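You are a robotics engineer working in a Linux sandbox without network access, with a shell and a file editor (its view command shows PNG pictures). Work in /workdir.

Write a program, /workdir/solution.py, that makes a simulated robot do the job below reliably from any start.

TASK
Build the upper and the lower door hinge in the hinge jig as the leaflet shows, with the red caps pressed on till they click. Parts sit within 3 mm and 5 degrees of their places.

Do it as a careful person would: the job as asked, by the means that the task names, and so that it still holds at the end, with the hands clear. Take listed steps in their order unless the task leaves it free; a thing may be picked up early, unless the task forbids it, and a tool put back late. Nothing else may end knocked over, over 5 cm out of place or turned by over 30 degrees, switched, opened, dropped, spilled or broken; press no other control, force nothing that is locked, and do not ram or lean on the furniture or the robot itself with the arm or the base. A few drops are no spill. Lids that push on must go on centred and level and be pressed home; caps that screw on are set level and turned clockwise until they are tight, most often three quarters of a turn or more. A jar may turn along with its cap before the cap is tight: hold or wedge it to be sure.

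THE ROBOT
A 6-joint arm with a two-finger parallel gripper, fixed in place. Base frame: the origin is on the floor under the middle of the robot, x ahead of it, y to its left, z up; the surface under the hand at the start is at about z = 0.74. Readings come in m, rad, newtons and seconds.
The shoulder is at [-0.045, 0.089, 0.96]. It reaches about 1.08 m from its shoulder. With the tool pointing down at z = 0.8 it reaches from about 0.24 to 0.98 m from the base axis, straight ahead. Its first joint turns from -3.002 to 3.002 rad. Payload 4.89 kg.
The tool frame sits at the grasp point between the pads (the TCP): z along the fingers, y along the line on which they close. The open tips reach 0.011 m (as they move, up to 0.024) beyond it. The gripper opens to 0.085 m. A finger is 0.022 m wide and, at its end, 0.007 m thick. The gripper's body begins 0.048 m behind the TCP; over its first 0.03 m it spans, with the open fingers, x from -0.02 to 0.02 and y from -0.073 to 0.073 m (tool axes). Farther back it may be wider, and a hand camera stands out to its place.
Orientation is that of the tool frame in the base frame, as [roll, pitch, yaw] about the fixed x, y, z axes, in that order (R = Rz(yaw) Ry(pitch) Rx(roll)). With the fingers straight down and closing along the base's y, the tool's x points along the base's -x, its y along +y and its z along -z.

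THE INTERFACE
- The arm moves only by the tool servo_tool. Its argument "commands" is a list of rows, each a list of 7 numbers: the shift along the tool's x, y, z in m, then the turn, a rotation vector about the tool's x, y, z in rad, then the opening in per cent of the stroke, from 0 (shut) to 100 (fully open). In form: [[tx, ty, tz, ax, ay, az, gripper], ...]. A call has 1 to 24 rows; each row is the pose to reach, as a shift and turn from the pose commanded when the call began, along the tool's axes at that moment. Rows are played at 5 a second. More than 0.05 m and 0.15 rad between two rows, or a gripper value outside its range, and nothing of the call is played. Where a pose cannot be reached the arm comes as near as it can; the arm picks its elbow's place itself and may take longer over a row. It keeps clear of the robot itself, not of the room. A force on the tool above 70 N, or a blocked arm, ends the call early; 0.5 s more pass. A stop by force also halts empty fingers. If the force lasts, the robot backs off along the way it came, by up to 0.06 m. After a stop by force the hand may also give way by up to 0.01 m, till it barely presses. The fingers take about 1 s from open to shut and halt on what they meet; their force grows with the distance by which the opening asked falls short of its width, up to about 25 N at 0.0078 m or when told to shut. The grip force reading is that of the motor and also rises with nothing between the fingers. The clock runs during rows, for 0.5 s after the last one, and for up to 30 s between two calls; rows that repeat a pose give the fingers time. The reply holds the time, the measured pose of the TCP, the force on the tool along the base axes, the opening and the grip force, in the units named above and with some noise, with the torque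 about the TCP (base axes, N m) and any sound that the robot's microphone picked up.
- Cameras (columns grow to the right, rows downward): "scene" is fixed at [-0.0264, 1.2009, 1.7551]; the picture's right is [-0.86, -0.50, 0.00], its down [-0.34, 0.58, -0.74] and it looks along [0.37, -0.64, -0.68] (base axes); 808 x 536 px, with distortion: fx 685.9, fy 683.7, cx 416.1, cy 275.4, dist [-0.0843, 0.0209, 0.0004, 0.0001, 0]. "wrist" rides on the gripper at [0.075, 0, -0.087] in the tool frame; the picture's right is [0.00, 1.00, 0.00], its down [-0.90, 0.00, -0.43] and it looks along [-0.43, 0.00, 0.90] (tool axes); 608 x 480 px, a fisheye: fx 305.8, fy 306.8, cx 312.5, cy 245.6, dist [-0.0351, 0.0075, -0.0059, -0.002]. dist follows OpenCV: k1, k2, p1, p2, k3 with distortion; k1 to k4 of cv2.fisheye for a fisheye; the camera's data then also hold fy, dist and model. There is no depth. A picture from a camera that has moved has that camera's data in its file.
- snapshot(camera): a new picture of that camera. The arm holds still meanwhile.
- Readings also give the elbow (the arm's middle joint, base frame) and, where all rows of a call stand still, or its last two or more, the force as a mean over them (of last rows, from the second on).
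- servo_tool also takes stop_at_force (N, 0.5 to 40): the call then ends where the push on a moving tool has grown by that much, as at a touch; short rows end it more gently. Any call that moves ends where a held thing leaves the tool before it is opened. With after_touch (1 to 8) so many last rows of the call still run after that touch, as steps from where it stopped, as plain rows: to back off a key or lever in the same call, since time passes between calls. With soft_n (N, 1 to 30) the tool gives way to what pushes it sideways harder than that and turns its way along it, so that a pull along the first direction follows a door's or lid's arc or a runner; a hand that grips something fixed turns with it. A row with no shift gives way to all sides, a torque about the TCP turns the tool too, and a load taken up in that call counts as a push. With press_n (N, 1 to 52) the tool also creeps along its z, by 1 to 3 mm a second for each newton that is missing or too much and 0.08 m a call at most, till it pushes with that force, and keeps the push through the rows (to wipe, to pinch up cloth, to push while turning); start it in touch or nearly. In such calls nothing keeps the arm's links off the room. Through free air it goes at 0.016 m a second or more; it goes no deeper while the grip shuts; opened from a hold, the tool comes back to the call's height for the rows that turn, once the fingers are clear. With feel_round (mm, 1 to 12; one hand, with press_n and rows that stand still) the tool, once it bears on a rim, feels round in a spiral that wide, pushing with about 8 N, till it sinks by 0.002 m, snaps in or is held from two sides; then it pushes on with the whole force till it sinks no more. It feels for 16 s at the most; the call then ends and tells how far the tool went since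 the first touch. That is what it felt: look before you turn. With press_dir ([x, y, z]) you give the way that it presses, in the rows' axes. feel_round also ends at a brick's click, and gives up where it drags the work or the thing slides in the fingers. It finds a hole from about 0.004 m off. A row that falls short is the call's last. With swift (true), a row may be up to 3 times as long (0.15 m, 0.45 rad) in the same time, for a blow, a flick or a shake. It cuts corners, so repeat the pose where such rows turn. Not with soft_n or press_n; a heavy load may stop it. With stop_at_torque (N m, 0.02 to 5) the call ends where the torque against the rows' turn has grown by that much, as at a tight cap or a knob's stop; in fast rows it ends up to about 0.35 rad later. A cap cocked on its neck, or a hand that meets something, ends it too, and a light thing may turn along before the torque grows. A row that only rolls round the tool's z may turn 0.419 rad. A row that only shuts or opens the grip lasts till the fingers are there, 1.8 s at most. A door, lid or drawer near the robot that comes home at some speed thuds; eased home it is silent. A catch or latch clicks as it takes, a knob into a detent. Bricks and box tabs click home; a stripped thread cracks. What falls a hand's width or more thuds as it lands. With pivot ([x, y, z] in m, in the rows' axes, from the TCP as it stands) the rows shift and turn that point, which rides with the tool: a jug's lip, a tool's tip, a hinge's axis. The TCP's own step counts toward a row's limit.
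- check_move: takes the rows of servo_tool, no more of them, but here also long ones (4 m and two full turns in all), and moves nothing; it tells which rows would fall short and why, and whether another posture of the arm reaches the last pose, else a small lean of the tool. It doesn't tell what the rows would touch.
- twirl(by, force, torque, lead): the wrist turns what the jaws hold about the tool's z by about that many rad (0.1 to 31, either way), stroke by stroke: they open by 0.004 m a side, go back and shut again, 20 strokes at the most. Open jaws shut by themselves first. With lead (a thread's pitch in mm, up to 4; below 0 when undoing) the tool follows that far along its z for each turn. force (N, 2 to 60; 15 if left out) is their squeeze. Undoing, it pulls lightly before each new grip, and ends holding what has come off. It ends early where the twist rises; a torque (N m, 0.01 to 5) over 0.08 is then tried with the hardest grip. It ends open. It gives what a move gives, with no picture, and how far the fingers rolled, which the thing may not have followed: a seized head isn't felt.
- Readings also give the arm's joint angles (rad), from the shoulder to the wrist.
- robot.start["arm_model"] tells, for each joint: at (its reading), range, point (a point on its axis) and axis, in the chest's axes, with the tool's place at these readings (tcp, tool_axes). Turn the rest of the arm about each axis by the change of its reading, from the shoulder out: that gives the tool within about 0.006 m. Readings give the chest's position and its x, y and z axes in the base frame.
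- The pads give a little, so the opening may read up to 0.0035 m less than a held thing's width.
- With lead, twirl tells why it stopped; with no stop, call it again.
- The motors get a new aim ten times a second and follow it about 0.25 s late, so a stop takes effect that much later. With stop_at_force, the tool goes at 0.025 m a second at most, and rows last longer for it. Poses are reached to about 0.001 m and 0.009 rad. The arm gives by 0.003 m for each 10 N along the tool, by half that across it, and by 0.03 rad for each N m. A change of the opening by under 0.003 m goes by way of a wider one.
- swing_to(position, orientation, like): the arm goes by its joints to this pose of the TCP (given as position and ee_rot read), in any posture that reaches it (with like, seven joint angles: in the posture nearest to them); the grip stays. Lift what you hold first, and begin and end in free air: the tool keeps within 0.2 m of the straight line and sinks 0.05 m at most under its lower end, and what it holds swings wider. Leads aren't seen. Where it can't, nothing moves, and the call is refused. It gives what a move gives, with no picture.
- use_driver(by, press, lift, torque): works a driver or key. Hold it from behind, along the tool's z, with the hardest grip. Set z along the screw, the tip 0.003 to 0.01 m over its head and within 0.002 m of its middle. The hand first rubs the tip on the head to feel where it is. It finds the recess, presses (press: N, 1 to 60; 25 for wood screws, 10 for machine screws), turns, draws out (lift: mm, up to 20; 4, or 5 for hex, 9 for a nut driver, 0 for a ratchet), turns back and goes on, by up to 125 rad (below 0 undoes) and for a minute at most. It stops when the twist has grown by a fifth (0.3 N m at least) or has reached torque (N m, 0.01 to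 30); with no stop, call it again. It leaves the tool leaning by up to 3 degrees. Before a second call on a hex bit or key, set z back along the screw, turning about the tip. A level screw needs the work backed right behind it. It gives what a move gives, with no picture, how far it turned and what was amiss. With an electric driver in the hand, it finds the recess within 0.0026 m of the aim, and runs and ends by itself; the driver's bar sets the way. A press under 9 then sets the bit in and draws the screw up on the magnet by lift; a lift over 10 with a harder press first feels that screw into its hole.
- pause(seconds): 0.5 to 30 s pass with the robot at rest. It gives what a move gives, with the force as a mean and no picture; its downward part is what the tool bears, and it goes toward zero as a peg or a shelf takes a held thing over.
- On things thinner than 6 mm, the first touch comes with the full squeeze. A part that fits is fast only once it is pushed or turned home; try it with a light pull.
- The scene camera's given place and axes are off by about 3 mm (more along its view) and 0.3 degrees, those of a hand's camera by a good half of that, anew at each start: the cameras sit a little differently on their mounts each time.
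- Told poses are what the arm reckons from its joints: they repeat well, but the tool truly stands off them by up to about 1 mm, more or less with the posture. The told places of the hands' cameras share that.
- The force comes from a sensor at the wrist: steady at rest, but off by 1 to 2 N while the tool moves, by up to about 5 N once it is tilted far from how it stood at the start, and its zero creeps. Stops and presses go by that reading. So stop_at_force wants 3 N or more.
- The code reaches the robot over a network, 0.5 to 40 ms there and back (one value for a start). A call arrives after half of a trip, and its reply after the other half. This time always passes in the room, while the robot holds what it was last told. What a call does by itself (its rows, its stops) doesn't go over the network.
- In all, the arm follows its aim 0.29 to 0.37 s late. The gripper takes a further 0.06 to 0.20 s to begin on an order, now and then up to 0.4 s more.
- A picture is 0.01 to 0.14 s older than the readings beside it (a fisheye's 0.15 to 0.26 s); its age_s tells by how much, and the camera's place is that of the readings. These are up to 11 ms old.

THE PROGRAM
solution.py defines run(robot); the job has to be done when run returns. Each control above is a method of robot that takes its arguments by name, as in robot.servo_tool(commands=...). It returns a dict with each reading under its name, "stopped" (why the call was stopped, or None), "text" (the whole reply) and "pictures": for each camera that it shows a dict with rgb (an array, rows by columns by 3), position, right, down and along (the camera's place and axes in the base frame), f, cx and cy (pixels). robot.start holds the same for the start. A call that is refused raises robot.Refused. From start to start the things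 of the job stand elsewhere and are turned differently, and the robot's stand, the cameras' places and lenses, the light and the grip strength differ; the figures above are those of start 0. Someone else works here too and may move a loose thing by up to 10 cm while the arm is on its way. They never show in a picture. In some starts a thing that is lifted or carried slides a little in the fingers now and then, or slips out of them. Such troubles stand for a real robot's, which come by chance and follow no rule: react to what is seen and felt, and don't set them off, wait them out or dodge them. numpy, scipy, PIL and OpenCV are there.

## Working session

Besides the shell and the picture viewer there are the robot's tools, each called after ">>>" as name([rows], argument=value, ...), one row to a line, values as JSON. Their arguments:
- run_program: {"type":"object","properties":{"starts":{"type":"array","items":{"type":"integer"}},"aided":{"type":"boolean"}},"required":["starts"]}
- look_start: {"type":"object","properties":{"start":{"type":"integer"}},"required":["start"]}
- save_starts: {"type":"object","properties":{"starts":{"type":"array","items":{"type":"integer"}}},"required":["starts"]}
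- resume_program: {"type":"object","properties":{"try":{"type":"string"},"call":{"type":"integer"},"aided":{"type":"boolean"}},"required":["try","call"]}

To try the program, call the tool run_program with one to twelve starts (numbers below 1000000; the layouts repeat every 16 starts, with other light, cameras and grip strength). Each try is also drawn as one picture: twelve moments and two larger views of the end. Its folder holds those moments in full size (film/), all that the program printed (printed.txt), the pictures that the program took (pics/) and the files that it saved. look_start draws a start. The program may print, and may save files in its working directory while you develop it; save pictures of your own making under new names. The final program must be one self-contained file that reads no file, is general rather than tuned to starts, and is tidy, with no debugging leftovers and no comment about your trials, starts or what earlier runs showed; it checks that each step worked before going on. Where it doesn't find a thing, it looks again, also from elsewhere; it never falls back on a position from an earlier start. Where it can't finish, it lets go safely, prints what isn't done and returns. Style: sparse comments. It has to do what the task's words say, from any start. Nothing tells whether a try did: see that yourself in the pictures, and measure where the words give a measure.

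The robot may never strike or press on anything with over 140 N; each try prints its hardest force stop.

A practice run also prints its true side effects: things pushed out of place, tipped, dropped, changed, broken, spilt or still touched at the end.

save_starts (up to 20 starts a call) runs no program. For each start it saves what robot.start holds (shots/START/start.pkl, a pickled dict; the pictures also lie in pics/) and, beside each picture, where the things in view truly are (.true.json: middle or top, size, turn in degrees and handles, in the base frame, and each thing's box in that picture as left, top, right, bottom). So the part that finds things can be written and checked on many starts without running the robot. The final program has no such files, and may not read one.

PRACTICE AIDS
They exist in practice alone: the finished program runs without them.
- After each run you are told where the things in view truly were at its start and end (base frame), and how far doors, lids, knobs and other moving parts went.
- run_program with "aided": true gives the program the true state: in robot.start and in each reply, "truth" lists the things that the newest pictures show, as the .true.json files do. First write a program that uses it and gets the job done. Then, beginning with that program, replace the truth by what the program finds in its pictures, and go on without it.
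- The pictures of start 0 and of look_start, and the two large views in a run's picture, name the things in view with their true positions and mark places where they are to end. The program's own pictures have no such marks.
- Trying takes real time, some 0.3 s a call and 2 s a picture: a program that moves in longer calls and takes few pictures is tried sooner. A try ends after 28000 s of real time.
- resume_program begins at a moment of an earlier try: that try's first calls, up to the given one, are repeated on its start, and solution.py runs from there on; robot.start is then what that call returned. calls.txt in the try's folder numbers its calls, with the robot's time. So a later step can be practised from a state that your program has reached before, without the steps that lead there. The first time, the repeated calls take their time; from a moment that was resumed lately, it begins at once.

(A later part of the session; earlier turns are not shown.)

```bash
cd /workdir && cat dev/src/a_shapes.py dev/src/b_hand.py dev/src/c_view.py
```

```text
"""Builds the two door hinges in the hinge jig, in the order of the leaflet."""
import contextlib
import copy
import functools
import itertools

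import cv2
import numpy as np
from scipy.spatial.transform import Rotation

MM = 0.001
X, Y, Z = np.eye(3)
BENCH = 0.74
CORNERS = np.array(list(itertools.product((0, 1), repeat=3)), float)


class Pose:
    def __init__(self, p=(0, 0, 0), R=None):
        self.p = np.array(p, float)
        self.R = np.eye(3) if R is None else np.array(R, float)

    def __matmul__(self, other):
        return Pose(self.p + self.R @ other.p, self.R @ other.R)

    def __call__(self, points):
        return np.asarray(points, float) @ self.R.T + self.p

    def inv(self):
        return Pose(-self.R.T @ self.p, self.R.T)

    def moved(self, shift):
        return Pose(self.p + shift, self.R)

    def raised(self, height):
        return self.moved(Z * height)

    def turned(self, rotvec, about):
        R = turn(rotvec)
        return Pose(about + R @ (self.p - about), R @ self.R)

    @property
    def yaw(self):
        return np.arctan2(self.R[1, 0], self.R[0, 0])


def turn(rotvec):
    return Rotation.from_rotvec(rotvec).as_matrix()


def rotvec(R):
    return Rotation.from_matrix(R).as_rotvec()


def flat(x, y, z, yaw):
    return Pose((x, y, z), turn(Z * yaw))


def wrap(angle):
    return (angle + np.pi) % (2 * np.pi) - np.pi


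def norm(v):
    return np.linalg.norm(v, axis=-1)


def ramp(value, low, high):
    return np.clip((value - low) / (high - low), 0, 1)


# ---------------------------------------------------------------- shapes (sizes in mm)

class Box:
    def __init__(self, x0, x1, y0, y1, z0, z1):
        self.lo = np.array([min(x0, x1), min(y0, y1), z0]) * MM
        self.hi = np.array([max(x0, x1), max(y0, y1), z1]) * MM
        self.hull = self.lo + CORNERS * (self.hi - self.lo)

    def distance(self, P):
        d = np.maximum(self.lo - P, P - self.hi)
        return norm(np.maximum(d, 0)) + np.minimum(d.max(-1), 0)

    def hides(self, P, D, slack):
        a, b = (self.lo + slack - P) / D, (self.hi - slack - P) / D
        thick = (self.hi - self.lo).min() > 2 * slack
        return thick & (np.maximum(np.minimum(a, b).max(1), 0) < np.minimum(np.maximum(a, b).min(1), 1))

    def edges(self, step):
        for i in range(3):
            j, k = (i + 1) % 3, (i + 2) % 3
            n = int((self.hi[i] - self.lo[i]) / step)
            for a, b in itertools.product((0, 1), repeat=2):
                t = np.zeros((n, 3))
                t[:, i], t[:, j], t[:, k] = np.arange(1, n + 1) / (n + 1), a, b
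                sides = np.eye(3)[[j, k]] * [[2 * a - 1], [2 * b - 1]]
                yield self.lo + t * (self.hi - self.lo), np.tile(sides[0], (n, 1)), np.tile(sides[1], (n, 1))

    def outline(self, eye, step):
        return ()


class Tube:
    def __init__(self, bore, radius, z0, z1, x=0, y=0):
        self.bore, self.radius, self.z0, self.z1 = bore * MM, radius * MM, z0 * MM, z1 * MM
        self.centre = np.array([x, y, 0]) * MM
        rim = self.centre + self.spokes(24) * self.radius
        self.hull = np.vstack([rim + Z * self.z0, rim + Z * self.z1])

    @staticmethod
    def spokes(n):
        a = np.arange(n) * 2 * np.pi / n
        return np.stack([np.cos(a), np.sin(a), 0 * a], 1)

    def distance(self, P):
        r = norm(P[..., :2] - self.centre[:2])
        across = np.maximum(r - self.radius, self.bore - r) if self.bore else r - self.radius
        along = np.maximum(self.z0 - P[..., 2], P[..., 2] - self.z1)
        return np.hypot(np.maximum(across, 0), np.maximum(along, 0)) + np.minimum(np.maximum(across, along), 0)

    def hides(self, P, D, slack):
        t0, t1 = (self.z0 + slack - P[:, 2]) / D[:, 2], (self.z1 - slack - P[:, 2]) / D[:, 2]
        q = P[:, :2] - self.centre[:2]
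        a, b, c = (D[:, :2] ** 2).sum(1), (q * D[:, :2]).sum(1), (q * q).sum(1)
        root = np.sqrt(np.maximum(b * b - a * (c - (self.radius - slack) ** 2), 0))
        lo = np.maximum(np.maximum(np.minimum(t0, t1), (-b - root) / a), 0)
        hi = np.minimum(np.minimum(np.maximum(t0, t1), (-b + root) / a), 1)
        widest = np.maximum((a * lo + 2 * b) * lo, (a * hi + 2 * b) * hi) + c
        return (lo < hi) & ((self.bore == 0) | (widest > (self.bore + slack) ** 2))

    def edges(self, step):
        for r, side in ((self.bore, -1), (self.radius, 1)):
            n = int(2 * np.pi * r / step)
            if n:
                out = self.spokes(n)
                for z, up in ((self.z0, -1), (self.z1, 1)):
                    yield self.centre + out * r + Z * z, out * side, np.tile(Z * up, (n, 1))

    def outline(self, eye, step):
        q = (eye - self.centre)[:2]
        n = int((self.z1 - self.z0) / step)
        if norm(q) > 1.5 * self.radius and self.z1 - self.z0 > 4.5 * MM:
            z = self.z0 + np.arange(1, n + 1) / (n + 1) * (self.z1 - self.z0)
            for side in (-1, 1):
                a = np.arctan2(q[1], q[0]) + side * np.arccos(self.radius / norm(q))
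                out = np.array([np.cos(a), np.sin(a), 0])
                yield self.centre + out * self.radius + np.outer(z, Z), np.tile(out, (n, 1))


class Shape:
    def __init__(self, *solids, step=1.0):
        self.solids, self.step = solids, step * MM
        self.hull = np.vstack([s.hull for s in solids])
        self.low, self.high = self.hull.min(0), self.hull.max(0)
        self.middle = (self.low + self.high) / 2
        self.radius = norm(self.hull - self.middle).max()
        P, A, B = map(np.vstack, zip(*(e for s in solids for e in s.edges(self.step))))
        sharp = np.all([self.distance(P + 1e-4 * (i * A + j * B)) > 0 for i, j in ((1, 1), (1, -1), (-1, 1))], 0)
        self.points, self.sides = P[sharp], (A[sharp], B[sharp])

    def distance(self, P):
        return np.min([s.distance(P) for s in self.solids], 0)

    def hides(self, P, eye, slack=0.25 * MM):
        D = eye - P
        D = np.where(abs(D) < 1e-9, 1e-9, D)
        return np.any([s.hides(P, D, slack) for s in self.solids], 0)

    def contour(self, eye):
        """The edge points that the eye sees, their tangents, and whether they lie on an outline."""
        A, B = self.sides
        sight = eye - self.points
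        P, T = [self.points], [np.cross(A, B)]
        rim = [((A * sight).sum(1) > 0) != ((B * sight).sum(1) > 0)]
        for solid in self.solids:
            for points, out in solid.outline(eye, self.step):
                points = points[self.distance(points + 1e-4 * out) > 0]
                P.append(points)
                T.append(np.tile(Z, (len(points), 1)))
                rim.append(np.ones(len(points), bool))
        P, T, rim = np.vstack(P), np.vstack(T), np.concatenate(rim)
        seen = ~self.hides(P, eye)
        return P[seen], T[seen], rim[seen]


def hinge_half(bore, eye, arm, length, half_width, height):
    return Shape(Tube(bore, 14, 0, eye), Box(-6.7, 6.7, 10, length - 3, 0, arm),
                 Box(-half_width, half_width, length - 3.7, length + 3.7, 0, height))


def holder(half, floor, top, opening):
    yield -half, half, -9.5, 9.5, 0, floor
    for s in (-1, 1):
        yield s * half, s * (half - 3.2), -9.5, 9.5, floor, top
        yield s * opening, s * (half - 5.1), -9.5, -6.5, floor, top
        yield s * opening, s * (half - 5.1), 6.5, 9.5, floor, top


def jig_fittings():
    for x, length in STATIONS:
        yield Tube(11.5, 16.2, 0, 4, x)
        for u0, u1, v0, v1, z0, z1 in holder(34, 4.5, 17, 19):
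            yield Box(x + u0, x + u1, length + v0, length + v1, z0, z1)
        for u0, u1, v0, v1, z0, z1 in holder(30, 29.2, 41.3, 15):
            yield Box(x + length + v0, x + length + v1, u0, u1, z0, z1)


STATIONS = ((-67.5, 40), (67.5, 60))
PLATE = Shape(Box(-110.4, 175.4, -53, 88.3, -14, 0), step=10)
LABELS = Shape(*(Box(x - 23, x + 23, -47, -33, -0.05, 0.3) for x, _ in STATIONS), step=10)
FITTINGS = Shape(*jig_fittings(), step=2.5)
JIG = Shape(*PLATE.solids, *LABELS.solids, *FITTINGS.solids, step=2.5)
JIG_THICKNESS = 14 * MM
SHAPES = {
    'pin': Shape(Tube(0, 11, 0, 4.5), Tube(0, 5, 4.5, 70.5), Tube(0, 3, 70.5, 74)),
    'bush': Shape(Tube(5.5, 12, 0, 4), Tube(5.5, 7, 4, 16), step=0.7),
    'washer': Shape(Tube(5.7, 13, 0, 4), step=0.7),
    'cap': Shape(Tube(5.5, 11, 0, 12), Tube(0, 11, 12, 13.2), Tube(0, 8.2, 13.2, 16), step=0.7),
    'short bracket': hinge_half(6.3, 20, 18, 40, 27.8, 39.7),
    'long bracket': hinge_half(6.3, 20, 18, 60, 27.8, 39.7),
    'short leaf': hinge_half(7.7, 26, 24, 40, 23.8, 35.7),
    'long leaf': hinge_half(7.7, 26, 24, 60, 23.8, 35.7),
}


# ---------------------------------------------------------------- the hand and the arm

STROKE = 85 * MM
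LEAN_OF_CAMERA = np.arcsin(0.431)
MOUNT = Pose((0.075, 0, -0.087), turn(-Y * LEAN_OF_CAMERA) @ turn(Z * np.pi / 2))
BASE_AXIS = np.array([0.06, 0.0, 0.96])
UPPER_ARM, FOREARM, SIDESTEP, WRIST, HAND = 0.425, 0.392, 0.134, 0.1, 0.242


def tip_reach(gap):
    return 10.9 * MM + np.sqrt(0.0575 ** 2 - (gap / 2 - 5.65 * MM) ** 2) - 0.044


def pads(gap):
    tip, half = tip_reach(gap) / MM, gap / 2 / MM
    return Shape(*(Box(-11, 11, s * half, s * (half + 6.7), tip - 37.5, tip) for s in (-1, 1)))


def hand_links(gap):
    """The gripper as bars in the tool's y-z plane: two ends, half thickness, half width (mm)."""
    tip, half = tip_reach(gap) / MM, gap / 2 / MM
    knuckle = np.array([half + 7.55, tip - 44.5])
    swing = np.arctan2(37, 44) - np.arcsin((knuckle[0] - 13.2) / 57.5)
    crank = np.array([30.6, -83.6]) + 31.7 * np.array([np.cos(swing - 0.12), np.sin(swing - 0.12)])
    heel = knuckle + (18, -6.5)
    bars = [((half + 3.35, tip - 37.5), (half + 3.35, tip), 3.35, 11),
            ((half + 9, tip - 37.5), (half + 9, tip - 9), 4, 8),
            (knuckle + (0, 6), heel + (4, 2), 8, 8),
            ((13.2, -77.6), knuckle + 6 * (knuckle - (13.2, -77.6)) / 57.5, 6.5, 19.5),
            (crank - (0, 6), heel + 6 * (heel - crank) / norm(heel - crank), 6.5, 14),
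            ((30.6, -83.6), crank, 9, 14),
            ((28, -140), (28, -74), 13, 31)]
    links = [(np.array(a) * (s, 1), np.array(b) * (s, 1), t, w) for s in (-1, 1) for a, b, t, w in bars]
    return links + [(np.array([0, -140.0]), np.array([0, -65.0]), 16, 37.5)]


def bar_points(link, spacing):
    a, b, thick, wide = link
    along = (b - a) / norm(b - a)
    counts = [int(length / spacing) + 2 for length in (2 * wide, norm(b - a), 2 * thick)]
    t = np.stack(np.meshgrid(*(np.linspace(0, 1, n) for n in counts)), -1).reshape(-1, 3)
    t = t[((t == 0) | (t == 1)).any(1)]
    yz = a + t[:, 1:2] * (b - a) + (2 * t[:, 2:] - 1) * thick * np.array([along[1], -along[0]])
    return np.column_stack([(2 * t[:, 0] - 1) * wide, yz]) * MM


def looking_down(yaw, lean=0.0):
    return turn(Z * yaw) @ np.diag([-1.0, 1, -1]) @ turn(Y * lean)


def posture(pose):
    """A tool pose as base turn, reach, height and three wrist angles. The joints can follow a straight line of these."""
    wrist = pose.p - HAND * pose.R[:, 2] - BASE_AXIS
    base = np.arctan2(wrist[1], wrist[0]) - np.arcsin(min(1, SIDESTEP / norm(wrist[:2])))
    back = turn(-Z * base)
    angles = Rotation.from_matrix(back @ pose.R @ looking_down(0)).as_euler('YXZ')
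    return np.array([base, (back @ (pose.p - BASE_AXIS))[0], pose.p[2], *angles])


def pose_at(q):
    R = Rotation.from_euler('YXZ', q[3:]).as_matrix() @ looking_down(0)
    around = turn(Z * q[0])
    return Pose(BASE_AXIS + around @ (q[1], SIDESTEP + HAND * R[1, 2], q[2] - BASE_AXIS[2]), around @ R)


def skeleton(pose):
    """The elbow, the two ends of the forearm's cross link and the wrist point; None where the arm does not reach."""
    base, _, _, pitch, swing, roll = posture(pose)
    around = turn(Z * base)
    wrist = around.T @ (pose.p - HAND * pose.R[:, 2] - BASE_AXIS)
    joint = wrist - WRIST * np.array([np.cos(pitch), 0, -np.sin(pitch)])
    bend = np.arccos(np.clip((joint[0] ** 2 + joint[2] ** 2 - UPPER_ARM ** 2 - FOREARM ** 2) / (2 * UPPER_ARM * FOREARM), -1, 1))
    lift = np.arctan2(joint[0], joint[2]) - np.arctan2(FOREARM * np.sin(bend), UPPER_ARM + FOREARM * np.cos(bend))
    if not (0.25 < bend < 2.72 and abs(base) < 2.9 and abs(roll) < 2.98 and abs(swing) < 1.15 and joint[0] > 0.12
            and -0.6 < lift + bend - pitch < 3.4 and norm((pose.p - BASE_AXIS)[:2]) > 0.24):
        return None
    elbow = UPPER_ARM * np.array([np.sin(lift), 0, np.cos(lift)])
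    return np.array([elbow, joint * (1, 0, 1), joint, wrist]) @ around.T + BASE_AXIS


def spaced(start, end, step, angle, curved):
    """Poses from start to end, at most a step and an angle apart; curved ones swing round the base."""
    if curved:
        a, b = posture(start), posture(end)
        at = lambda t: pose_at(a + t * (b - a))
    else:
        twist = rotvec(end.R @ start.R.T)
        at = lambda t: Pose(start.p + t * (end.p - start.p), turn(t * twist) @ start.R)
    probes = [at(t) for t in np.linspace(0, 1, 7)]
    need = max(max(norm(b.p - a.p) / step, norm(rotvec(b.R @ a.R.T)) / angle) for a, b in zip(probes, probes[1:]))
    return [at(t) for t in np.linspace(0, 1, int(6 * need) + 2)[1:]]


class Arm:
    """Moves the tool. The servo's rows start from the commanded pose, so that one is tracked as the aim."""

    def __init__(self, robot):
        self.robot, self.clicked = robot, False
        self.read(robot.start)
        self.aim, self.opening = self.pose, min(self.gap, STROKE)

    def read(self, reply):
        self.pose = Pose(reply['position'], Rotation.from_euler('xyz', reply['ee_rot']).as_matrix())
        self.gap, self.stopped, self.text = reply['finger_gap'], reply['stopped'], reply['text']
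        self.force = np.array(reply.get('mean force', reply['force']), float)
        self.clicked |= any(line.startswith('heard') and ('snap' in line or 'click' in line) for line in self.text.splitlines())

    def follow(self, poses, opening=None, rest=1, **options):
        """Plays the poses; tells whether nothing stopped the arm."""
        self.opening = self.opening if opening is None else float(np.clip(opening, 0, STROKE))
        poses = list(poses) + [poses[-1]] * rest
        while poses:
            count = len(poses) if len(poses) <= 21 else min(21, len(poses) - rest - 2)
            batch, poses = poses[:count], poses[count:]
            steps = [self.aim.inv() @ pose for pose in batch]
            rows = [[*map(float, s.p), *map(float, rotvec(s.R)), 100 * self.opening / STROKE] for s in steps]
            self.read(self.robot.servo_tool(commands=rows, **options))
            start, self.aim = self.aim, batch[-1]
            if self.stopped or 'press_n' in options:
                way = self.aim.p - start.p
                self.aim = Pose(start.p + way * (way @ (self.pose.p - start.p)) / (way @ way + 1e-12), self.aim.R)
            error = np.r_[self.pose.p - self.aim.p, rotvec(self.pose.R @ self.aim.R.T)]
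            if 'press_n' in options or norm(error[:3]) > 3 * MM + 0.5 * MM * norm(self.force) or norm(error[3:]) > 0.03:
                self.aim = self.pose
            elif not (poses or options or self.stopped) and norm(self.force) < 3:
                self.aim = nudged(self.aim, error / 2)
            if self.stopped:
                return False
        return True

    def move(self, target, opening=None, step=0.04, **options):
        return self.follow(spaced(self.aim, target, step, 0.13, False), opening, **options)

    def shift(self, by, opening=None, **options):
        return self.move(self.aim.moved(by), opening, **options)

    def grip(self, opening):
        return self.follow([self.aim], opening, rest=2)

    def settle(self, target, point, tolerance):
        """Takes up what is left between where a point of the tool is and where it should be."""
        if norm(self.pose(point) - target(point)) > tolerance:
            self.aim = self.pose
            self.move(target)


# ---------------------------------------------------------------- pictures

def sample(image, uv, fill=0):
    shape = uv.shape[:-1]
    uv = uv.reshape(-1, 2).astype(np.float32)
    rows = len(uv) // 1000 + 1
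    padded = np.zeros((rows * 1000, 2), np.float32)
    padded[:len(uv)] = uv
    values = cv2.remap(image, padded.reshape(rows, 1000, 2), None, cv2.INTER_LINEAR, borderValue=fill)
    return values.reshape(rows * 1000, -1)[:len(uv)].reshape(shape + image.shape[2:])


def blur(image, sigma):
    return cv2.GaussianBlur(image, (0, 0), sigma)


def grow(mask, size):
    return cv2.dilate(mask.astype(np.uint8), cv2.getStructuringElement(cv2.MORPH_ELLIPSE, (2 * size + 1,) * 2)) > 0


def bench_tint(logs):
    """The log red/green and blue/green of the commonest green, and the share of the picture that has it."""
    u, v = logs[..., 0] - logs[..., 1], logs[..., 2] - logs[..., 1]
    green = (u + v < -0.18) & (u < 0) & (v < 0.05) & (logs[..., 1] > 3.8)
    counts, us, vs = np.histogram2d(u[green], v[green], 60, [[-0.6, 0.1]] * 2)
    i, j = np.unravel_index(blur(counts, 1.5).argmax(), counts.shape)
    near = green & (abs(u - us[i]) < 0.05) & (abs(v - vs[j]) < 0.05)
    return (np.array([np.median(u[near]), np.median(v[near])]) if near.any() else np.full(2, -0.16)), near.mean()


class View:
    """A picture with its camera. For the wrist camera, tool and gap tell how the hand stood."""

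    def __init__(self, picture, tool=None, gap=STROKE, mount=MOUNT, tint=None):
        rgb = np.asarray(picture['rgb'])[..., :3]
        self.size = np.array(rgb.shape[1::-1])
        self.focal = np.array([picture['f'], picture.get('fy', picture['f'])], float)
        self.centre = np.array([picture['cx'], picture['cy']], float)
        self.dist = np.array(picture.get('dist', np.zeros(5)), float)
        self.fisheye = picture.get('model') == 'fisheye'
        self.tool, self.gap, self.figure = tool, gap, None
        if tool is None:
            left, _, right = np.linalg.svd(np.array([picture[k] for k in ('right', 'down', 'along')], float).T)
            self.pose = Pose(picture['position'], left @ right)
        else:
            self.pose = tool @ mount
        self.mask_hand()
        self.read_colours(blur(rgb.astype(np.float32), 0.7), tint)

    def mask_hand(self):
        shut = np.zeros(self.size[::-1], np.uint8)
        if self.fisheye:
            v, u = np.indices(shut.shape)
            shut[np.hypot(u - self.centre[0], v - self.centre[1]) > 0.99 * self.focal[0]] = 1
        pad_area = np.zeros_like(shut)
        if self.tool is not None:
            for link in hand_links(self.gap):
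                uv = self.project(self.tool(bar_points(link, 20)))
                cv2.fillConvexPoly(pad_area if link[3] == 11 else shut, cv2.convexHull(np.int32(uv.round())), 1)
        self.beside_links = ~grow(shut, 3)
        self.open = self.beside_links & ~grow(pad_area, 4)

    def read_colours(self, rgb, tint):
        """Colours are taken relative to the bench top, which cancels colour cast and exposure."""
        logs = np.log(rgb + 4)
        self.tint, share = bench_tint(blur(logs, 1.5)[::2, ::2])
        if tint is not None and (share < 0.1 or norm(self.tint - tint) > 0.05):
            self.tint = tint
        self.red = logs[..., 0] - logs[..., 1] - np.float32(self.tint[0])
        self.blue = logs[..., 2] - logs[..., 1] - np.float32(self.tint[1])
        weight = np.float32((np.hypot(self.red, self.blue) < 0.068) & (logs[..., 1] > 3.5) & self.open)
        level = np.median(logs[..., 1][weight > 0]) if weight.any() else np.log(130)
        small = [cv2.resize(a, None, fx=0.25, fy=0.25, interpolation=cv2.INTER_AREA)
                 for a in (weight * logs[..., 1], weight)]
        local = (blur(small[0], 8) + 0.02 * level) / (blur(small[1], 8) + 0.02)
        self.light = logs[..., 1] - cv2.resize(np.float32(local), tuple(map(int, self.size)))
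        lin = (rgb / np.float32(np.exp(level))) ** 1.5 * 66
        self.features = np.dstack([lin.mean(2), 2 * (lin[..., 0] - lin[..., 1]), 2 * (lin[..., 2] - lin[..., 1])])
        steps = norm(self.features[1:] - self.features[:-1])[weight[1:] > 0]
        self.grain = max(float(np.median(steps)) * 0.8, 1.0) if len(steps) > 100 else 2.0

    def edge_field(self, window, sigma):
        """The doubled angle of the edges' normals as a vector, of length 1 at a clear edge."""
        dx, dy = (cv2.Sobel(self.features[window], -1, i, 1 - i, scale=1 / 8) for i in (1, 0))
        parts = blur(np.dstack([(dx * dx - dy * dy).sum(2), 2 * (dx * dy).sum(2), (dx * dx + dy * dy).sum(2)]), sigma)
        return parts[..., :2] / (parts[..., 2:] + np.float32(2.2 * self.grain) ** 2)

    def project(self, P, pose=None):
        pose = pose or self.pose
        q, k = (P - pose.p) @ pose.R, self.dist
        if self.fisheye:
            r = np.hypot(q[..., 0], q[..., 1]) + 1e-12
            t = np.minimum(np.arctan2(r, q[..., 2]), 1.45)
            s = t * t
            xy = q[..., :2] * (t * (1 + s * (k[0] + s * (k[1] + s * (k[2] + s * k[3])))) / r)[..., None]
        else:
            xy = np.clip(q[..., :2] / np.maximum(q[..., 2:], 1e-3), -1.5, 1.5)
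            s = (xy * xy).sum(-1, keepdims=True)
            xy = xy * (1 + s * (k[0] + s * (k[1] + s * k[4])) + 2 * (xy * k[3:1:-1]).sum(-1, keepdims=True)) + s * k[3:1:-1]
        return xy * self.focal + self.centre

    def on_plane(self, uv, height):
        K = np.array([[self.focal[0], 0, self.centre[0]], [0, self.focal[1], self.centre[1]], [0, 0, 1]])
        undo = cv2.fisheye.undistortPoints if self.fisheye else cv2.undistortPoints
        xy = undo(np.array(uv, float).reshape(-1, 1, 2), K, self.dist).reshape(-1, 2)
        rays = np.column_stack([xy, np.ones(len(xy))]) @ self.pose.R.T
        return self.pose.p + rays * ((height - self.pose.p[2]) / np.minimum(rays[:, 2:], -1e-3))

    def within(self, uv, mask=None):
        return sample(np.float32(self.open if mask is None else mask), uv) > 0.99

    def rectangle(self, pose, xs, ys, z):
        """The pixels that show a level rectangle (mm)."""
        corners = np.array([(xs[i], ys[j], z) for i, j in ((0, 0), (1, 0), (1, 1), (0, 1), (0, 0))]) * MM
        border = self.project(pose(np.vstack([np.linspace(a, b, 60) for a, b in zip(corners, corners[1:])])))
        return cv2.fillPoly(np.zeros(self.open.shape, np.uint8), [np.int32(border.round())], 1) > 0

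    def silhouette(self, shape, pose, origin=(0, 0), size=None, zoom=1):
        mask = np.zeros((self.size if size is None else size)[::-1], np.uint8)
        for solid in shape.solids:
            points = solid.hull
            if isinstance(solid, Box) and norm(solid.hi - solid.lo) > 0.1:
                points = np.vstack([e[0] for e in solid.edges(0.02)] + [points])
            uv = (self.project(pose(points)) - origin) * zoom * 16
            cv2.fillConvexPoly(mask, cv2.convexHull(np.int32(uv.round())), 1, shift=4)
        return mask
```

```bash
cd /workdir && cat dev/src/d_fixtures.py dev/src/e_fit.py dev/src/f_parts.py
```

```text
# ---------------------------------------------------------------- the jig, the peg board and the leaflet

BOARD_TOP, WASHER_SEAT = 10 * MM, 19 * MM
BOARD = Shape(Box(-110, 110, -100, 100, 0, 10), step=4)
BUSH_PEGS, WASHER_PEGS = [(x, -65) for x in (-78, -26, 26, 78)], [(-78, 0), (-26, 0)]
PEGS = Shape(*(Tube(0, 4, 10, 20, *peg) for peg in BUSH_PEGS), *(Tube(0, 7, 10, 26, *peg) for peg in WASHER_PEGS))
LEAFLET_SLOPE = Pose((0, 0, 0), turn(-X * 0.49))
LEAFLET_SHEET = Shape(Box(-217, 217, -2, 6, -5, 305), step=10)
LEAFLET_BULK = Shape(Box(-215, 215, -4, 30, -10, 305), step=100)
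LEAFLET_FOOT = Shape(Box(-217, 217, -4, 200, 0, 4), step=10)


def lattice(xs, ys, zs):
    return np.stack(np.meshgrid(xs, ys, zs), -1).reshape(-1, 3) * MM


def frame_points(x, y, z, n=8):
    t = np.linspace(0.08, 0.92, n)
    return np.vstack([lattice(x[0] + t * (x[1] - x[0]), y, [z]), lattice(x, y[0] + t * (y[1] - y[0]), [z])])


def colour_map(view, name):
    red, blue, light = view.red, view.blue, view.light
    if name == 'yellow':
        return ramp(blue, -0.4, -0.65) * ramp(red, 0.15, 0.25)
    if name == 'slate':
        return ramp(blue - red, -0.02, 0.04) * ramp(blue, 0.12, 0.18) * ramp(red, -0.05, 0.05) * ramp(light, 0.45, 0.3)
    if name == 'wood':
        return ramp(red, 0.17, 0.25) * ramp(red, 0.7, 0.55) * ramp(blue, 0.02, -0.05) * ramp(blue, -0.6, -0.45)
    return ramp(light, 0.15, 0.3) * ramp(red, 0.04, 0.1) * ramp(abs(red - blue), 0.25, 0.15)


def best_place(views, marks, anchors, yaws, height, anchor=(0, 0, 0)):
    """The flat pose at which the marks (points, colour, weight) agree best with the pictures."""
    maps = [[np.float32(np.dstack([blur(np.float32(colour_map(v, name)), 1.0) * 2 - 1, v.open]) * v.open[..., None])
             for _, name, _ in marks] for v in views]

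    def score(places):
        c, s = np.cos(places[:, 2:]), np.sin(places[:, 2:])
        total = np.zeros(len(places))
        for k, (points, _, weight) in enumerate(marks):
            q = points - anchor
            P = np.stack([places[:, :1] + c * q[:, 0] - s * q[:, 1], places[:, 1:2] + s * q[:, 0] + c * q[:, 1],
                          height + points[:, 2] + 0 * c], -1)
            votes, seen = sum(sample(m[k], v.project(P)).mean(1) for v, m in zip(views, maps)).T
            total += weight * votes / np.maximum(seen, 1)
        return total / sum(abs(m[2]) for m in marks)

    places = np.array([(*a[:2], yaw) for a in anchors for yaw in yaws])
    if not len(places):
        return None, -1
    scores = np.concatenate([score(part) for part in np.array_split(places, len(places) // 2000 + 1)])
    found = []
    for place in places[np.argsort(-scores)[:4]]:
        for size in (1, 0.6, 0.3, 0.15, 0.08):
            near = place + np.array(list(itertools.product(range(-2, 3), repeat=3))) * (0.008, 0.008, 0.04) * size
            scores = score(near)
            place = near[scores >= scores.max() - 1e-3].mean(0)
        found.append((scores.max(), place))
    quality, (x, y, yaw) = max(found, key=lambda f: f[0])
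    return flat(x, y, height, yaw) @ Pose(-np.array(anchor) * (1, 1, 0)), quality


def spots_of(views, name, height, cell):
    spots = [np.zeros((0, 3))]
    for view in views:
        uv = np.argwhere((colour_map(view, name) > 0.8) & view.open)[::3, ::-1]
        if len(uv):
            spots.append(view.on_plane(uv, height))
    spots = np.vstack(spots)
    spots = spots[norm(spots[:, :2]) < 1.25]
    cells, counts = np.unique((spots / cell).round(), axis=0, return_counts=True)
    return cells[np.argsort(-counts)[:250]] * cell


def find_jig(views):
    holders = np.vstack([p for x, length in STATIONS for p in (
        lattice(x + np.linspace(-27, 27, 5), [length], [8]), lattice([x + length], np.linspace(-24, 24, 5), [20, 34]))])
    rings = np.vstack([Tube.spokes(6) * 0.014 + (x * MM, 0, 0.004) for x, _ in STATIONS])
    marks = [(holders, 'yellow', 1), (rings, 'yellow', 0.5), (frame_points((-100, 165), (-50, 80), 0), 'slate', 1),
             (frame_points((-128, 192), (-70, 105), -14), 'slate', -0.5)]
    top = BENCH + JIG_THICKNESS
    return best_place(views, marks, spots_of(views, 'yellow', top + 0.03, 0.014), np.arange(-np.pi, np.pi, 0.12),
                      top, (0.1275, 0, 0))


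def find_board(views, jig):
    marks = [(frame_points((-103, 103), (-93, 93), 10), 'wood', 1), (lattice([-50, 0, 50], [-40, 50], [10]), 'wood', 0.5),
             (frame_points((-120, 120), (-110, 110), 5), 'wood', -1)]
    bench = jig.p[2] - JIG_THICKNESS
    return best_place(views, marks, spots_of(views, 'wood', bench, 0.025), jig.yaw + np.arange(-0.7, 0.71, 0.1), bench)


def find_leaflet(views, jig):
    border = frame_points((-204, 204), (6, 294), 0, 12)[:, [0, 2, 1]]
    beside = lattice([-220, 220], [0], np.linspace(40, 280, 7))
    marks = [(LEAFLET_SLOPE(border), 'white', 1), (LEAFLET_SLOPE(beside), 'white', -0.5),
             (lattice(np.linspace(-200, 200, 14), [-8], [0]), 'white', -0.7)]
    anchors = jig(lattice(np.arange(-260, 330, 20), np.arange(90, 420, 12), [0]))
    return best_place(views, marks, anchors, jig.yaw + np.arange(-0.36, 0.37, 0.06), jig.p[2] - JIG_THICKNESS)


# ---------------------------------------------------------------- fitting shapes to the edges in pictures

ORIGIN = Pose()


def nudged(pose, x, about=(0, 0, 0)):
    return pose.turned(x[3:6], pose(about)).moved(x[:3])


class Sight:
    """A shape looked for in a view. placing(x) is its pose in the camera's frame; blockers may hide it."""

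    def __init__(self, view, shape, placing, blockers=(), mask=None):
        self.view, self.shape, self.placing, self.mask = view, shape, placing, mask
        self.blockers = [(other, pose.inv() @ view.pose) for other, pose in blockers]

    def contour(self, x):
        """Visible edge points, their pixels and normals, the length in pixels that each stands for, and the outline."""
        pose = self.placing(x)
        P, T, rim = self.shape.contour(pose.inv().p)
        uv = self.view.project(pose(P), ORIGIN)
        along = self.view.project(pose(P + self.shape.step * T), ORIGIN) - uv
        seen = self.view.within(uv, self.mask) & (norm(along) > 0.1)
        for other, camera in self.blockers:
            seen[seen] = ~other.hides(camera(pose(P[seen])), camera.p, MM)
        length = norm(along[seen])
        return P[seen], uv[seen], along[seen][:, ::-1] * (1, -1) / length[:, None], length, rim[seen]

    def nearest_edges(self, uv, normals, reach):
        """How far along each normal the most likely edge lies, and how strong it is."""
        offsets = np.arange(-reach - 1, reach + 1.01, 0.5)
        line = uv[:, None] + offsets[:, None] * normals[:, None]
        beside = (normals[:, ::-1] * (1, -1))[:, None]
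        profile = sum(sample(self.view.features, line + k * beside) for k in (-1, 0, 1)) / 3
        slope = norm(profile[:, 2:] - profile[:, :-2])
        before, here, after, offsets = slope[:, :-2], slope[:, 1:-1], slope[:, 2:], offsets[2:-2]
        merit = ((here >= after) & (here > before)) * np.sqrt(here) * np.exp(-0.5 * (offsets / (0.6 * reach)) ** 2)
        best = np.arange(len(uv)), merit.argmax(1)
        bend = np.minimum(before[best] - 2 * here[best] + after[best], -1e-6)
        found = merit[best] > 0
        return (offsets[best[1]] + 0.25 * (before[best] - after[best]) / bend) * found, here[best] * found

    def support(self, x):
        """The share of the visible contour that lies on edges, and its length in pixels."""
        _, uv, normals, length, rim = self.contour(x)
        if len(uv) < 8:
            return 0.0, 0.0
        offset, strength = self.nearest_edges(uv, normals, 2.5)
        good = ramp(abs(offset), 1.7, 0.7) * ramp(strength / self.view.grain, 1.3, 3)
        return np.average(good, weights=length * (0.5 + rim)), length.sum()

    def visible(self, x):
        return len(self.contour(x)[0]) / len(self.shape.contour(self.placing(x).inv().p)[0])


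def adjust(sights, spread, reaches, x=None):
    """The parameters, each expected within its spread, that lay the contours on the edges."""
    spread = np.array(spread, float)
    x = np.zeros(len(spread)) if x is None else np.array(x, float)
    for reach in reaches:
        blocks = []
        for sight in sights:
            P, uv, normals, length, _ = sight.contour(x)
            if len(P) < 8:
                continue
            offset, strength = sight.nearest_edges(uv, normals, reach)
            moved = sight.view.project(np.array([sight.placing(x + d)(P) for d in np.eye(len(x)) * 1e-5]), ORIGIN)
            slopes = ((moved - uv) * normals).sum(-1).T / 1e-5 * spread
            blocks.append((slopes, offset, np.minimum(length / 6, 1) * ramp(strength / sight.view.grain, 1.3, 6)))
        if not blocks:
            break
        slopes, offset, weight = map(np.concatenate, zip(*blocks))
        change = np.zeros(len(x))
        for _ in range(6):
            w = weight / (0.5 ** 2 + (slopes @ change - offset) ** 2 * (2 / reach) ** 2)
            change = np.linalg.solve(slopes.T @ (slopes * w[:, None]) + np.eye(len(x)), slopes.T @ (w * offset) - x / spread)
        x = x + change * spread
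    return x


def refine(views, shape, pose, spread, reaches, blockers=()):
    """A pose fitted to the views, the share of its visible contour that they support, and the share that is visible."""
    cameras = [view.pose.inv() for view in views]
    sights = [Sight(view, shape, lambda x, camera=camera: camera @ nudged(pose, x), blockers)
              for view, camera in zip(views, cameras)]
    x = adjust(sights, spread, reaches)
    shares, lengths = np.array([sight.support(x) for sight in sights]).T
    return nudged(pose, x), shares @ lengths / (lengths.sum() + 10), max(sight.visible(x) for sight in sights)


class Patch:
    """A piece of a picture in which contours are slid about to find where they fit best."""

    def __init__(self, view, centre, radius, zoom, figure, known):
        self.view, self.zoom, self.size = view, zoom, np.full(2, int(2 * radius * zoom) + 1)
        self.origin = np.asarray(centre, float) - radius
        low = np.maximum(self.origin.astype(int) - 4, 0)
        window = tuple(slice(start, start + int(2 * radius) + 10) for start in low[::-1])
        field = np.dstack([view.edge_field(window, 0.75 / zoom), 2 * figure[window] - 1]) * known[window][..., None]
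        warp = np.column_stack([np.eye(2) / zoom, self.origin - low])
        self.field = cv2.warpAffine(field, warp, tuple(map(int, self.size)), flags=cv2.INTER_LINEAR | cv2.WARP_INVERSE_MAP)

    def slide(self, shape, pose, limit, filled=0.4):
        """The best score of the shape within limit cells of its pose, and the shift in pixels that gives it."""
        P, T, rim = shape.contour(pose.inv()(self.view.pose.p))
        uv = self.view.project(pose(P))
        along = self.view.project(pose(P + shape.step * T)) - uv
        q = ((uv - self.origin) * self.zoom).round().astype(int)
        corner, size = q.min(0) - 3, np.ptp(q, axis=0) + 7
        low = np.maximum(corner - int(limit), 0)
        high = np.minimum(corner + size + int(limit), self.size)
        if (high - low < size).any():
            return -1.0, np.zeros(2)
        template = np.zeros((size[1], size[0], 3), np.float32)
        weight, angle = norm(along) * (0.5 + rim), 2 * np.arctan2(-along[:, 0], along[:, 1])
        votes = np.column_stack([np.cos(angle), np.sin(angle), 0 * angle]) * (weight / weight.sum())[:, None]
        np.add.at(template, tuple((q - corner).T[::-1]), votes * (1 - filled))
        inside = self.view.silhouette(shape, pose, self.origin + corner / self.zoom, size, self.zoom) > 0
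        ring = grow(inside, 3) & ~inside
        template[..., 2] = filled * (0.6 * inside / max(inside.sum(), 1) - 0.4 * ring / max(ring.sum(), 1))
        scores = cv2.matchTemplate(self.field[low[1]:high[1], low[0]:high[0]], template, cv2.TM_CCORR)
        _, best, _, where = cv2.minMaxLoc(scores)
        return best, (low + where - corner) / self.zoom


def calibrate(views, jig):
    """The jig's pose and the wrist camera's mount, from views of the jig and of the finger pads."""
    mount = lambda x: MOUNT @ nudged(ORIGIN, x[6:])
    sights = []
    for view in views:
        sights.append(Sight(view, JIG, lambda x, v=view: (v.tool @ mount(x)).inv() @ nudged(jig, x)))
        sights.append(Sight(view, pads(view.gap), lambda x: mount(x).inv(), mask=view.beside_links))
    spread = [0.01, 0.01, 0.002, 0.003, 0.003, 0.05] + [0.002] * 3 + [0.004] * 3
    x = adjust(sights, spread, (9, 7, 5, 4, 3, 2.5, 2, 2))
    return nudged(jig, x), mount(x), np.mean([sight.support(x)[0] for sight in sights[::2]])


# ---------------------------------------------------------------- the loose parts

# A way of resting is named by the direction of the part's own that points down.
UPRIGHT, INVERTED, ON_RIM = (0, 0, -1), (0, 0, 1), (1, 0, 0.12)
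ROUND = ('pin', 'bush', 'washer', 'cap')
WORK_AREA = ((-475, 650), (-338, 460))
SIGHT = 0.48
ROOM = Shape(Box(-2000, 655, 465, 600, -14, 1500), Box(655, 800, -900, 600, -14, 1500),
             Box(-690, -478, -68, 158, -14, 40), Box(-2000, -550, -68, 158, -14, 105), Box(-2000, -690, -340, 465, -14, 280),
             step=400)


@functools.lru_cache(None)
def lie(kind, rest):
    """The pose of a part that rests on a table, with its middle over the origin."""
    down, shape = np.array(rest) / norm(np.array(rest)), SHAPES[kind]
    axis = np.cross(down, -Z) if abs(down[2]) < 1 else Y
    R = turn(axis / norm(axis) * np.arccos(-down[2]))
    return Pose(-(R @ shape.middle) * (1, 1, 0) - Z * (shape.hull @ R[2]).min(), R)


def flat_rests(kind):
    if kind in ROUND:
        return [UPRIGHT] + {'pin': [(1, 0, 0.091)], 'bush': [INVERTED, (1, 0, 0.417), ON_RIM], 'washer': [],
                            'cap': [INVERTED, (1, 0, 0)]}[kind]
    eye, _, plate = SHAPES[kind].solids
    side, top = (plate.hi[0] - eye.radius) / (plate.lo[1] + 3 * MM), (plate.hi[2] - eye.z1) / (plate.lo[1] + eye.radius)
    return [UPRIGHT, (0, -top, 1), (0, 1, 0), (1, -side, 0), (-1, -side, 0)]


def leaning_rests(kind):
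    """Ways of resting that are spread over all the ways in which a part may lean on something."""
    for tilt in np.radians(np.arange(1, 95 if kind == 'washer' else 180, 17.8)):
        for x, y, _ in Tube.spokes(1 if kind in ROUND else int(18 * np.sin(tilt)) + 1) * np.sin(tilt):
            yield x, y, -np.cos(tilt)


RESTS = {kind: flat_rests(kind) for kind in SHAPES}


class Part:
    """Outline tells how well a part's edges and silhouette were seen, quality adds its colours; doubt grows with distance."""

    def __init__(self, kind, rest, pose, quality=1.0, doubt=0.0):
        self.kind, self.rest, self.pose, self.shape = kind, rest, pose, SHAPES[kind]
        self.outline, self.quality, self.doubt = quality, quality, doubt
        self.middle = pose(self.shape.middle)
        self.leans = rest not in RESTS[kind]
        self.fallen = rest != UPRIGHT and (kind, rest) != ('bush', INVERTED)
        self.spins = kind in ROUND and rest in (UPRIGHT, INVERTED)

    @property
    def bottom(self):
        return self.pose(self.shape.hull)[:, 2].min()

    def at(self, pose):
        return Part(self.kind, self.rest, pose, self.quality, self.doubt)

    def set_on(self, height):
        return self.at(self.pose.raised(height - self.bottom))


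def laid(kind, rest, place):
    return Part(kind, rest, place @ lie(kind, rest))


def leaning(kind, pose):
    if kind in ROUND:
        pose = pose @ flat(0, 0, 0, np.arctan2(-pose.R[2, 1], -pose.R[2, 0]))
    return Part(kind, tuple(-pose.R[2]), pose)


class World:
    """What is known of the bench: the fixtures, the loose parts, the parts in the jig and the kinds that have gone astray."""

    def __init__(self, jig):
        self.jig, self.board, self.leaflet = jig, None, None
        self.loose, self.built, self.astray = [], [], set()
        self.views, self.shunned = [], []

    @property
    def bench(self):
        return self.jig.p[2] - JIG_THICKNESS

    @property
    def front(self):
        """The tool's yaw when it faces the jig from the front."""
        return self.jig.yaw + np.pi / 2

    def off_jig(self, point):
        return PLATE.distance(self.jig.inv()(point) * (1, 1, 0) - Z * MM)

    def floor(self, point):
        if self.board is not None and BOARD.distance(self.board.inv()(point) * (1, 1, 0) + Z * MM) < 0:
            return self.bench + BOARD_TOP
        return self.jig.p[2] if self.off_jig(point) < 0 else self.bench

    def heights(self, point):
        """The heights at which a part may rest about here."""
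        return {self.floor(point + d) for d in Tube.spokes(4) * 0.008}

    def peg_seats(self):
        """The parts that the board's pegs may hold."""
        seats = [('bush', INVERTED, peg, BOARD_TOP) for peg in BUSH_PEGS] + [('washer', UPRIGHT, peg, WASHER_SEAT) for peg in WASHER_PEGS]
        return [laid(kind, rest, self.board @ flat(x * MM, y * MM, height, 0))
                for kind, rest, (x, y), height in seats if self.board is not None]

    def firm_things(self):
        things = [(JIG, self.jig)] + [(part.shape, part.pose) for part in self.built]
        return things + ([] if self.board is None else [(BOARD, self.board)])

    def screens(self, point):
        """What may stand between a camera and a point."""
        things = [(part.shape, part.pose) for part in self.built] + ([(FITTINGS, self.jig)] if self.off_jig(point) < 0.05 else [])
        return things + ([] if self.leaflet is None else [(LEAFLET_SHEET, self.leaflet @ LEAFLET_SLOPE)])

    def has_room_for(self, part):
        points = part.pose(part.shape.points[::3])
        return part.bottom > self.bench - 0.003 and all(shape.distance(pose.inv()(points)).min() > -0.003 for shape, pose in self.firm_things())

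    def witnesses(self, view, spot):
        """Up to two other views that show a spot from other sides."""
        chosen, screens = [view], self.screens(spot) + [(ROOM, self.jig)]
        for other in sorted(self.views, key=lambda other: norm(other.pose.p - spot)):
            ways = [(v.pose.p - spot) / norm(v.pose.p - spot) for v in chosen + [other]]
            if (len(chosen) < 3 and norm(other.pose.p - spot) < SIGHT and max(way @ ways[-1] for way in ways[:-1]) < 0.96
                    and other.within(other.project(spot + Tube.spokes(4) * 0.01)).all()
                    and not any(shape.hides(pose.inv()(spot[None]), pose.inv()(other.pose.p))[0] for shape, pose in screens)):
                chosen.append(other)
        return chosen[1:]

    def free_area(self, view):
        """The pixels in which to look for loose parts. The jig counts once something has gone astray."""
        area = view.rectangle(self.jig, *WORK_AREA, -14)
        fixtures = [(LABELS if self.astray else JIG, self.jig)] + [(part.shape, part.pose) for part in self.built]
        if self.leaflet is not None:
            fixtures += [(LEAFLET_SHEET, self.leaflet @ LEAFLET_SLOPE), (LEAFLET_FOOT, self.leaflet)]
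        return area & view.open & ~grow(sum(view.silhouette(*fixture) for fixture in fixtures) > 0, 2)

    def figure(self, view):
        """How unlike the bench, the board or the jig each pixel is."""
        if view.figure is not None:
            return view.figure
        figure = np.maximum(ramp(np.hypot(view.red, view.blue), 0.07, 0.15), ramp(abs(view.light + 0.1), 0.45, 0.75))
        slabs = [(PLATE, self.jig, (0.09, 0.09, 0.55))] + [(BOARD, self.board, (0.13, 0.16, 0.45))] * (self.board is not None)
        for slab, pose, scales in slabs:
            top, foot = (view.rectangle(pose, *np.array([slab.low, slab.high]).T[:2] / MM, end[2] / MM) for end in (slab.high, slab.low))
            inner = ~grow(~top, 2) & view.open
            if inner.sum() > 100:
                maps = np.dstack([view.red, view.blue, view.light]) / np.float32(scales)
                off = maps - np.median(maps[inner], 0)
                rim = np.minimum(figure, ramp(norm(off[..., :2]), 1, 1.6))
                figure = np.where(inner, ramp(norm(off), 0.7, 1.3), np.where(grow(top | foot, 3), rim, figure))
        yellow = grow(view.silhouette(FITTINGS, self.jig), 3) * ramp(view.red - view.blue, 0.2, 0.4) * ramp(view.red, 0.9, 0.8)
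        view.figure = np.float32(figure * (1 - yellow))
        return view.figure


# The ranges of a part's redness, blueness, shadows and highlights, as logarithms relative to the bench.
FINISHES = {'pin': ((0.08, 0.38), (-0.18, 0.18), (-0.7, 0.2), (-0.2, 0.9)),
            'bush': ((0.22, 0.68), (-1.0, -0.05), (-1.3, 0.1), (-0.3, 0.95)),
            'washer': ((0.08, 0.3), (-0.05, 0.2), (-0.3, 0.6), (0.3, 0.9)),
            'cap': ((0.85, 1.5), (-0.3, 0.15), (-1.9, -0.3), (-0.85, 0.1)),
            'bracket': ((0.08, 0.25), (-0.03, 0.18), (-2.2, -0.65), (-1.1, 0.27)),
            'leaf': ((0.06, 0.22), (0.02, 0.2), (-0.75, 0.2), (-0.1, 0.98))}


def finish_match(view, kind, pixels, slack=1.0):
    """How well the colours of the pixels suit the kind of part, from 0 to 1."""
    if not view.red[pixels].size:
        return 0.0
    values = np.r_[np.percentile(view.red[pixels], 70), np.percentile(view.blue[pixels], 30), np.percentile(view.light[pixels], (15, 85))]
    low, high = np.array(FINISHES[kind.split()[-1]]).T
    return 1 - ramp(norm((values - np.clip(values, low, high)) / (0.15, 0.15, 0.4, 0.2)), 0, slack)


def colour_support(view, part):
    inside = cv2.erode(view.silhouette(part.shape, part.pose), np.ones((2, 2))) > 0
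    return finish_match(view, part.kind, inside & view.open)


def region_support(view, world, part):
    """How well the part's silhouette stands out from what it lies on."""
    inside, figure = view.silhouette(part.shape, part.pose) > 0, world.figure(view)
    ring = grow(inside, 4) & ~grow(inside, 1) & view.open
    inside &= view.open
    return figure[inside].mean() - 0.6 * figure[ring].mean() if inside.any() and ring.any() else 0.0


def settle_on_edges(views, world, part, freedom=1.0):
    """The part fitted to the edges in the views, and rated."""
    tilt = 0.15 if part.leans else 0.002 if part.rest == UPRIGHT or part.spins else 0.05
    lift = 0.004 if part.leans and len(views) > 1 else 0.4 * MM
    spread = np.array([0.004, 0.004, lift, tilt, tilt, 1e-4 if part.spins else 0.1]) * freedom ** 3
    distance = min(norm(view.pose.p - part.middle) for view in views)
    reaches = np.maximum(np.array([3, 2, 1.4, 1]) * freedom * views[0].focal[0] * MM / distance, 2)
    pose, share, seen = refine(views, part.shape, part.pose, spread, reaches, world.screens(part.middle))
    part = leaning(part.kind, pose) if part.leans else part.at(pose)
    colour, region = np.mean([(colour_support(view, part), region_support(view, world, part)) for view in views], 0)
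    part.doubt, part.outline = distance / max(seen, 0.1) ** 2, (0.65 * share + 0.35 * region) * min(1, 0.6 + seen / 2)
    part.quality = part.outline * (0.35 + 0.65 * colour)
    return part


def settle_in_depth(view, witnesses, world, part):
    """A leaning part at the place along its line of sight that other views bear out."""
    part = settle_on_edges([view], world, settle_on_edges([view], world, part, 1.4))
    way = (view.pose.p - part.middle) / (view.pose.p - part.middle)[2]
    trials = [settle_on_edges([view] + witnesses, world, part.at(part.pose.moved(way * height)))
              for height in np.arange(-0.012, 0.035, 0.008) if part.quality > 0.4]
    return max(trials, key=lambda trial: trial.quality * world.has_room_for(trial), default=part)


def evidence(part, world, witnesses):
    """What speaks for one reading of a blob. Other views count, but little where the part may since have been moved."""
    backing = [max(settle_on_edges([view], world, part, 0.4).quality, part.quality - 0.4) for view in witnesses]
    odds = np.mean([part.quality, np.mean(backing or part.quality)]) - 0.33 - 0.05 * (part.fallen + part.leans)
    return odds * part.shape.radius ** 0.7


def guesses(view, world, patch, pixels, ways):
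    """The likeliest pose for a blob of pixels as each kind of part in each way of resting."""
    centre, limit = np.mean(pixels[::-1], 1), max(np.ptp(pixels, axis=1)) / 2 * patch.zoom + 6
    for (kind, rest), height in itertools.product(ways, world.heights(view.on_plane(centre, world.bench + 0.015)[0])):
        part = laid(kind, rest, Pose(Z * height))
        middle, yaw = centre, 0
        for swings, reach in ((np.arange(0, 360, 20 if kind in ('bush', 'cap') else 12), limit), ((0, -4, 4), 8), ((0, -1.5, 1.5), 4)):
            x, y, _ = view.on_plane(middle, part.middle[2])[0]
            trials = [(*patch.slide(part.shape, flat(x, y, 0, angle) @ part.pose, reach), angle)
                      for angle in ([0] if part.spins else yaw + np.radians(swings))]
            score, shift, yaw = max(trials, key=lambda trial: trial[0])
            middle = middle + shift
        x, y, _ = view.on_plane(middle, part.middle[2])[0]
        part = Part(kind, rest, flat(x, y, 0, yaw) @ part.pose, score * (1 + finish_match(view, kind, pixels, 1.7)) / 2)
        if score > 0.15 and (part.leans or height in world.heights(part.middle)):
            yield part


def collide(a, b):
    return min(p.shape.distance(p.pose.inv()(q.middle)) for p, q in ((a, b), (b, a))) < 6 * MM


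def find_parts(view, world, near=None, within=np.inf):
    """The loose parts that a view shows, or those within a distance of a point."""
    known, figure = world.free_area(view), world.figure(view)
    left = cv2.morphologyEx(np.uint8((figure > 0.5) & known), cv2.MORPH_CLOSE, np.ones((2, 2)))
    left = cv2.morphologyEx(left, cv2.MORPH_OPEN, cv2.getStructuringElement(cv2.MORPH_ELLIPSE, (5, 5)))
    found = []

    def fitted(part, witnesses=()):
        if part.leans:
            part = settle_in_depth(view, witnesses, world, part)
        else:
            part = settle_on_edges([view], world, part, 0.5 if part.kind == 'pin' and part.fallen else 1)
        inside = (view.silhouette(part.shape, part.pose) > 0) & view.open
        fresh = ramp(left[inside].sum() / max(inside.sum(), 1), 0, 0.3 if part.kind == 'pin' and not part.fallen else 0.55)
        part.quality *= fresh * (world.has_room_for(part) and not any(collide(part, other) for other in found))
        return part

    def accept(part):
        found.append(part)
        inside = view.silhouette(part.shape, part.pose) > 0
        left[grow(inside, 3)], known[inside] = 0, False

    def wanted(spots, sizes):
        return (norm(spots - view.pose.p) < SIGHT) & (near is None or norm((spots - near)[..., :2]) < within + sizes)

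    for seat in world.peg_seats():
        part = fitted(seat) if wanted(seat.middle, 0.01) else None
        if part and part.quality > 0.36 + 50 * norm(part.middle - seat.middle) and part.outline > 0.45:
            accept(part)
    while True:
        _, labels, stats, centres = cv2.connectedComponentsWithStats(left)
        spots = view.on_plane(np.nan_to_num(centres), world.bench + 0.015)
        scales = view.focal[0] / norm(spots - view.pose.p)
        areas = stats[:, 4] / scales ** 2
        areas = areas * (np.arange(len(areas)) > 0) * wanted(spots, np.sqrt(areas) / 2)
        k = np.argmax(areas)
        if areas[k] < 70 * MM ** 2:
            return found
        pixels, witnesses = np.nonzero(labels == k), world.witnesses(view, spots[k])
        radius = min(max(stats[k, 2:4]) / 2 + 0.06 * scales[k], 260)
        patch = Patch(view, centres[k], radius, min(1, 800 / scales[k]), figure, known)
        kinds = [kind for kind in (world.astray if world.off_jig(spots[k]) < 0 else SHAPES)
                 if finish_match(view, kind, pixels, 1.7) and (kind in ROUND or areas[k] > 400 * MM ** 2)]
        rounds = [[(kind, rest) for kind in kinds for rest in RESTS[kind] if laid(kind, rest, ORIGIN).fallen == fallen] for fallen in (False, True)]
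        rounds += [[(kind, rest) for rest in leaning_rests(kind)] for kind in kinds if kind in world.astray and witnesses and scales[k] > 950]
        options = []
        for ways in rounds:
            likely = sorted(guesses(view, world, patch, pixels, ways), key=lambda part: -part.quality)
            parts = [fitted(part, witnesses) for part in likely[:5]]
            options += [(evidence(part, world, witnesses), part) for part in parts if part.quality > 0.52]
            _, best = max(options, key=lambda option: option[0], default=(0, None))
            covered = grow(view.silhouette(best.shape, best.pose), 3)[pixels].mean() if best else 0
            if areas[k] < 180 * MM ** 2 or covered > 0.6 and best.quality > 0.72:
                break
        if covered:
            accept(best)
        else:
            left[pixels] = 0
```

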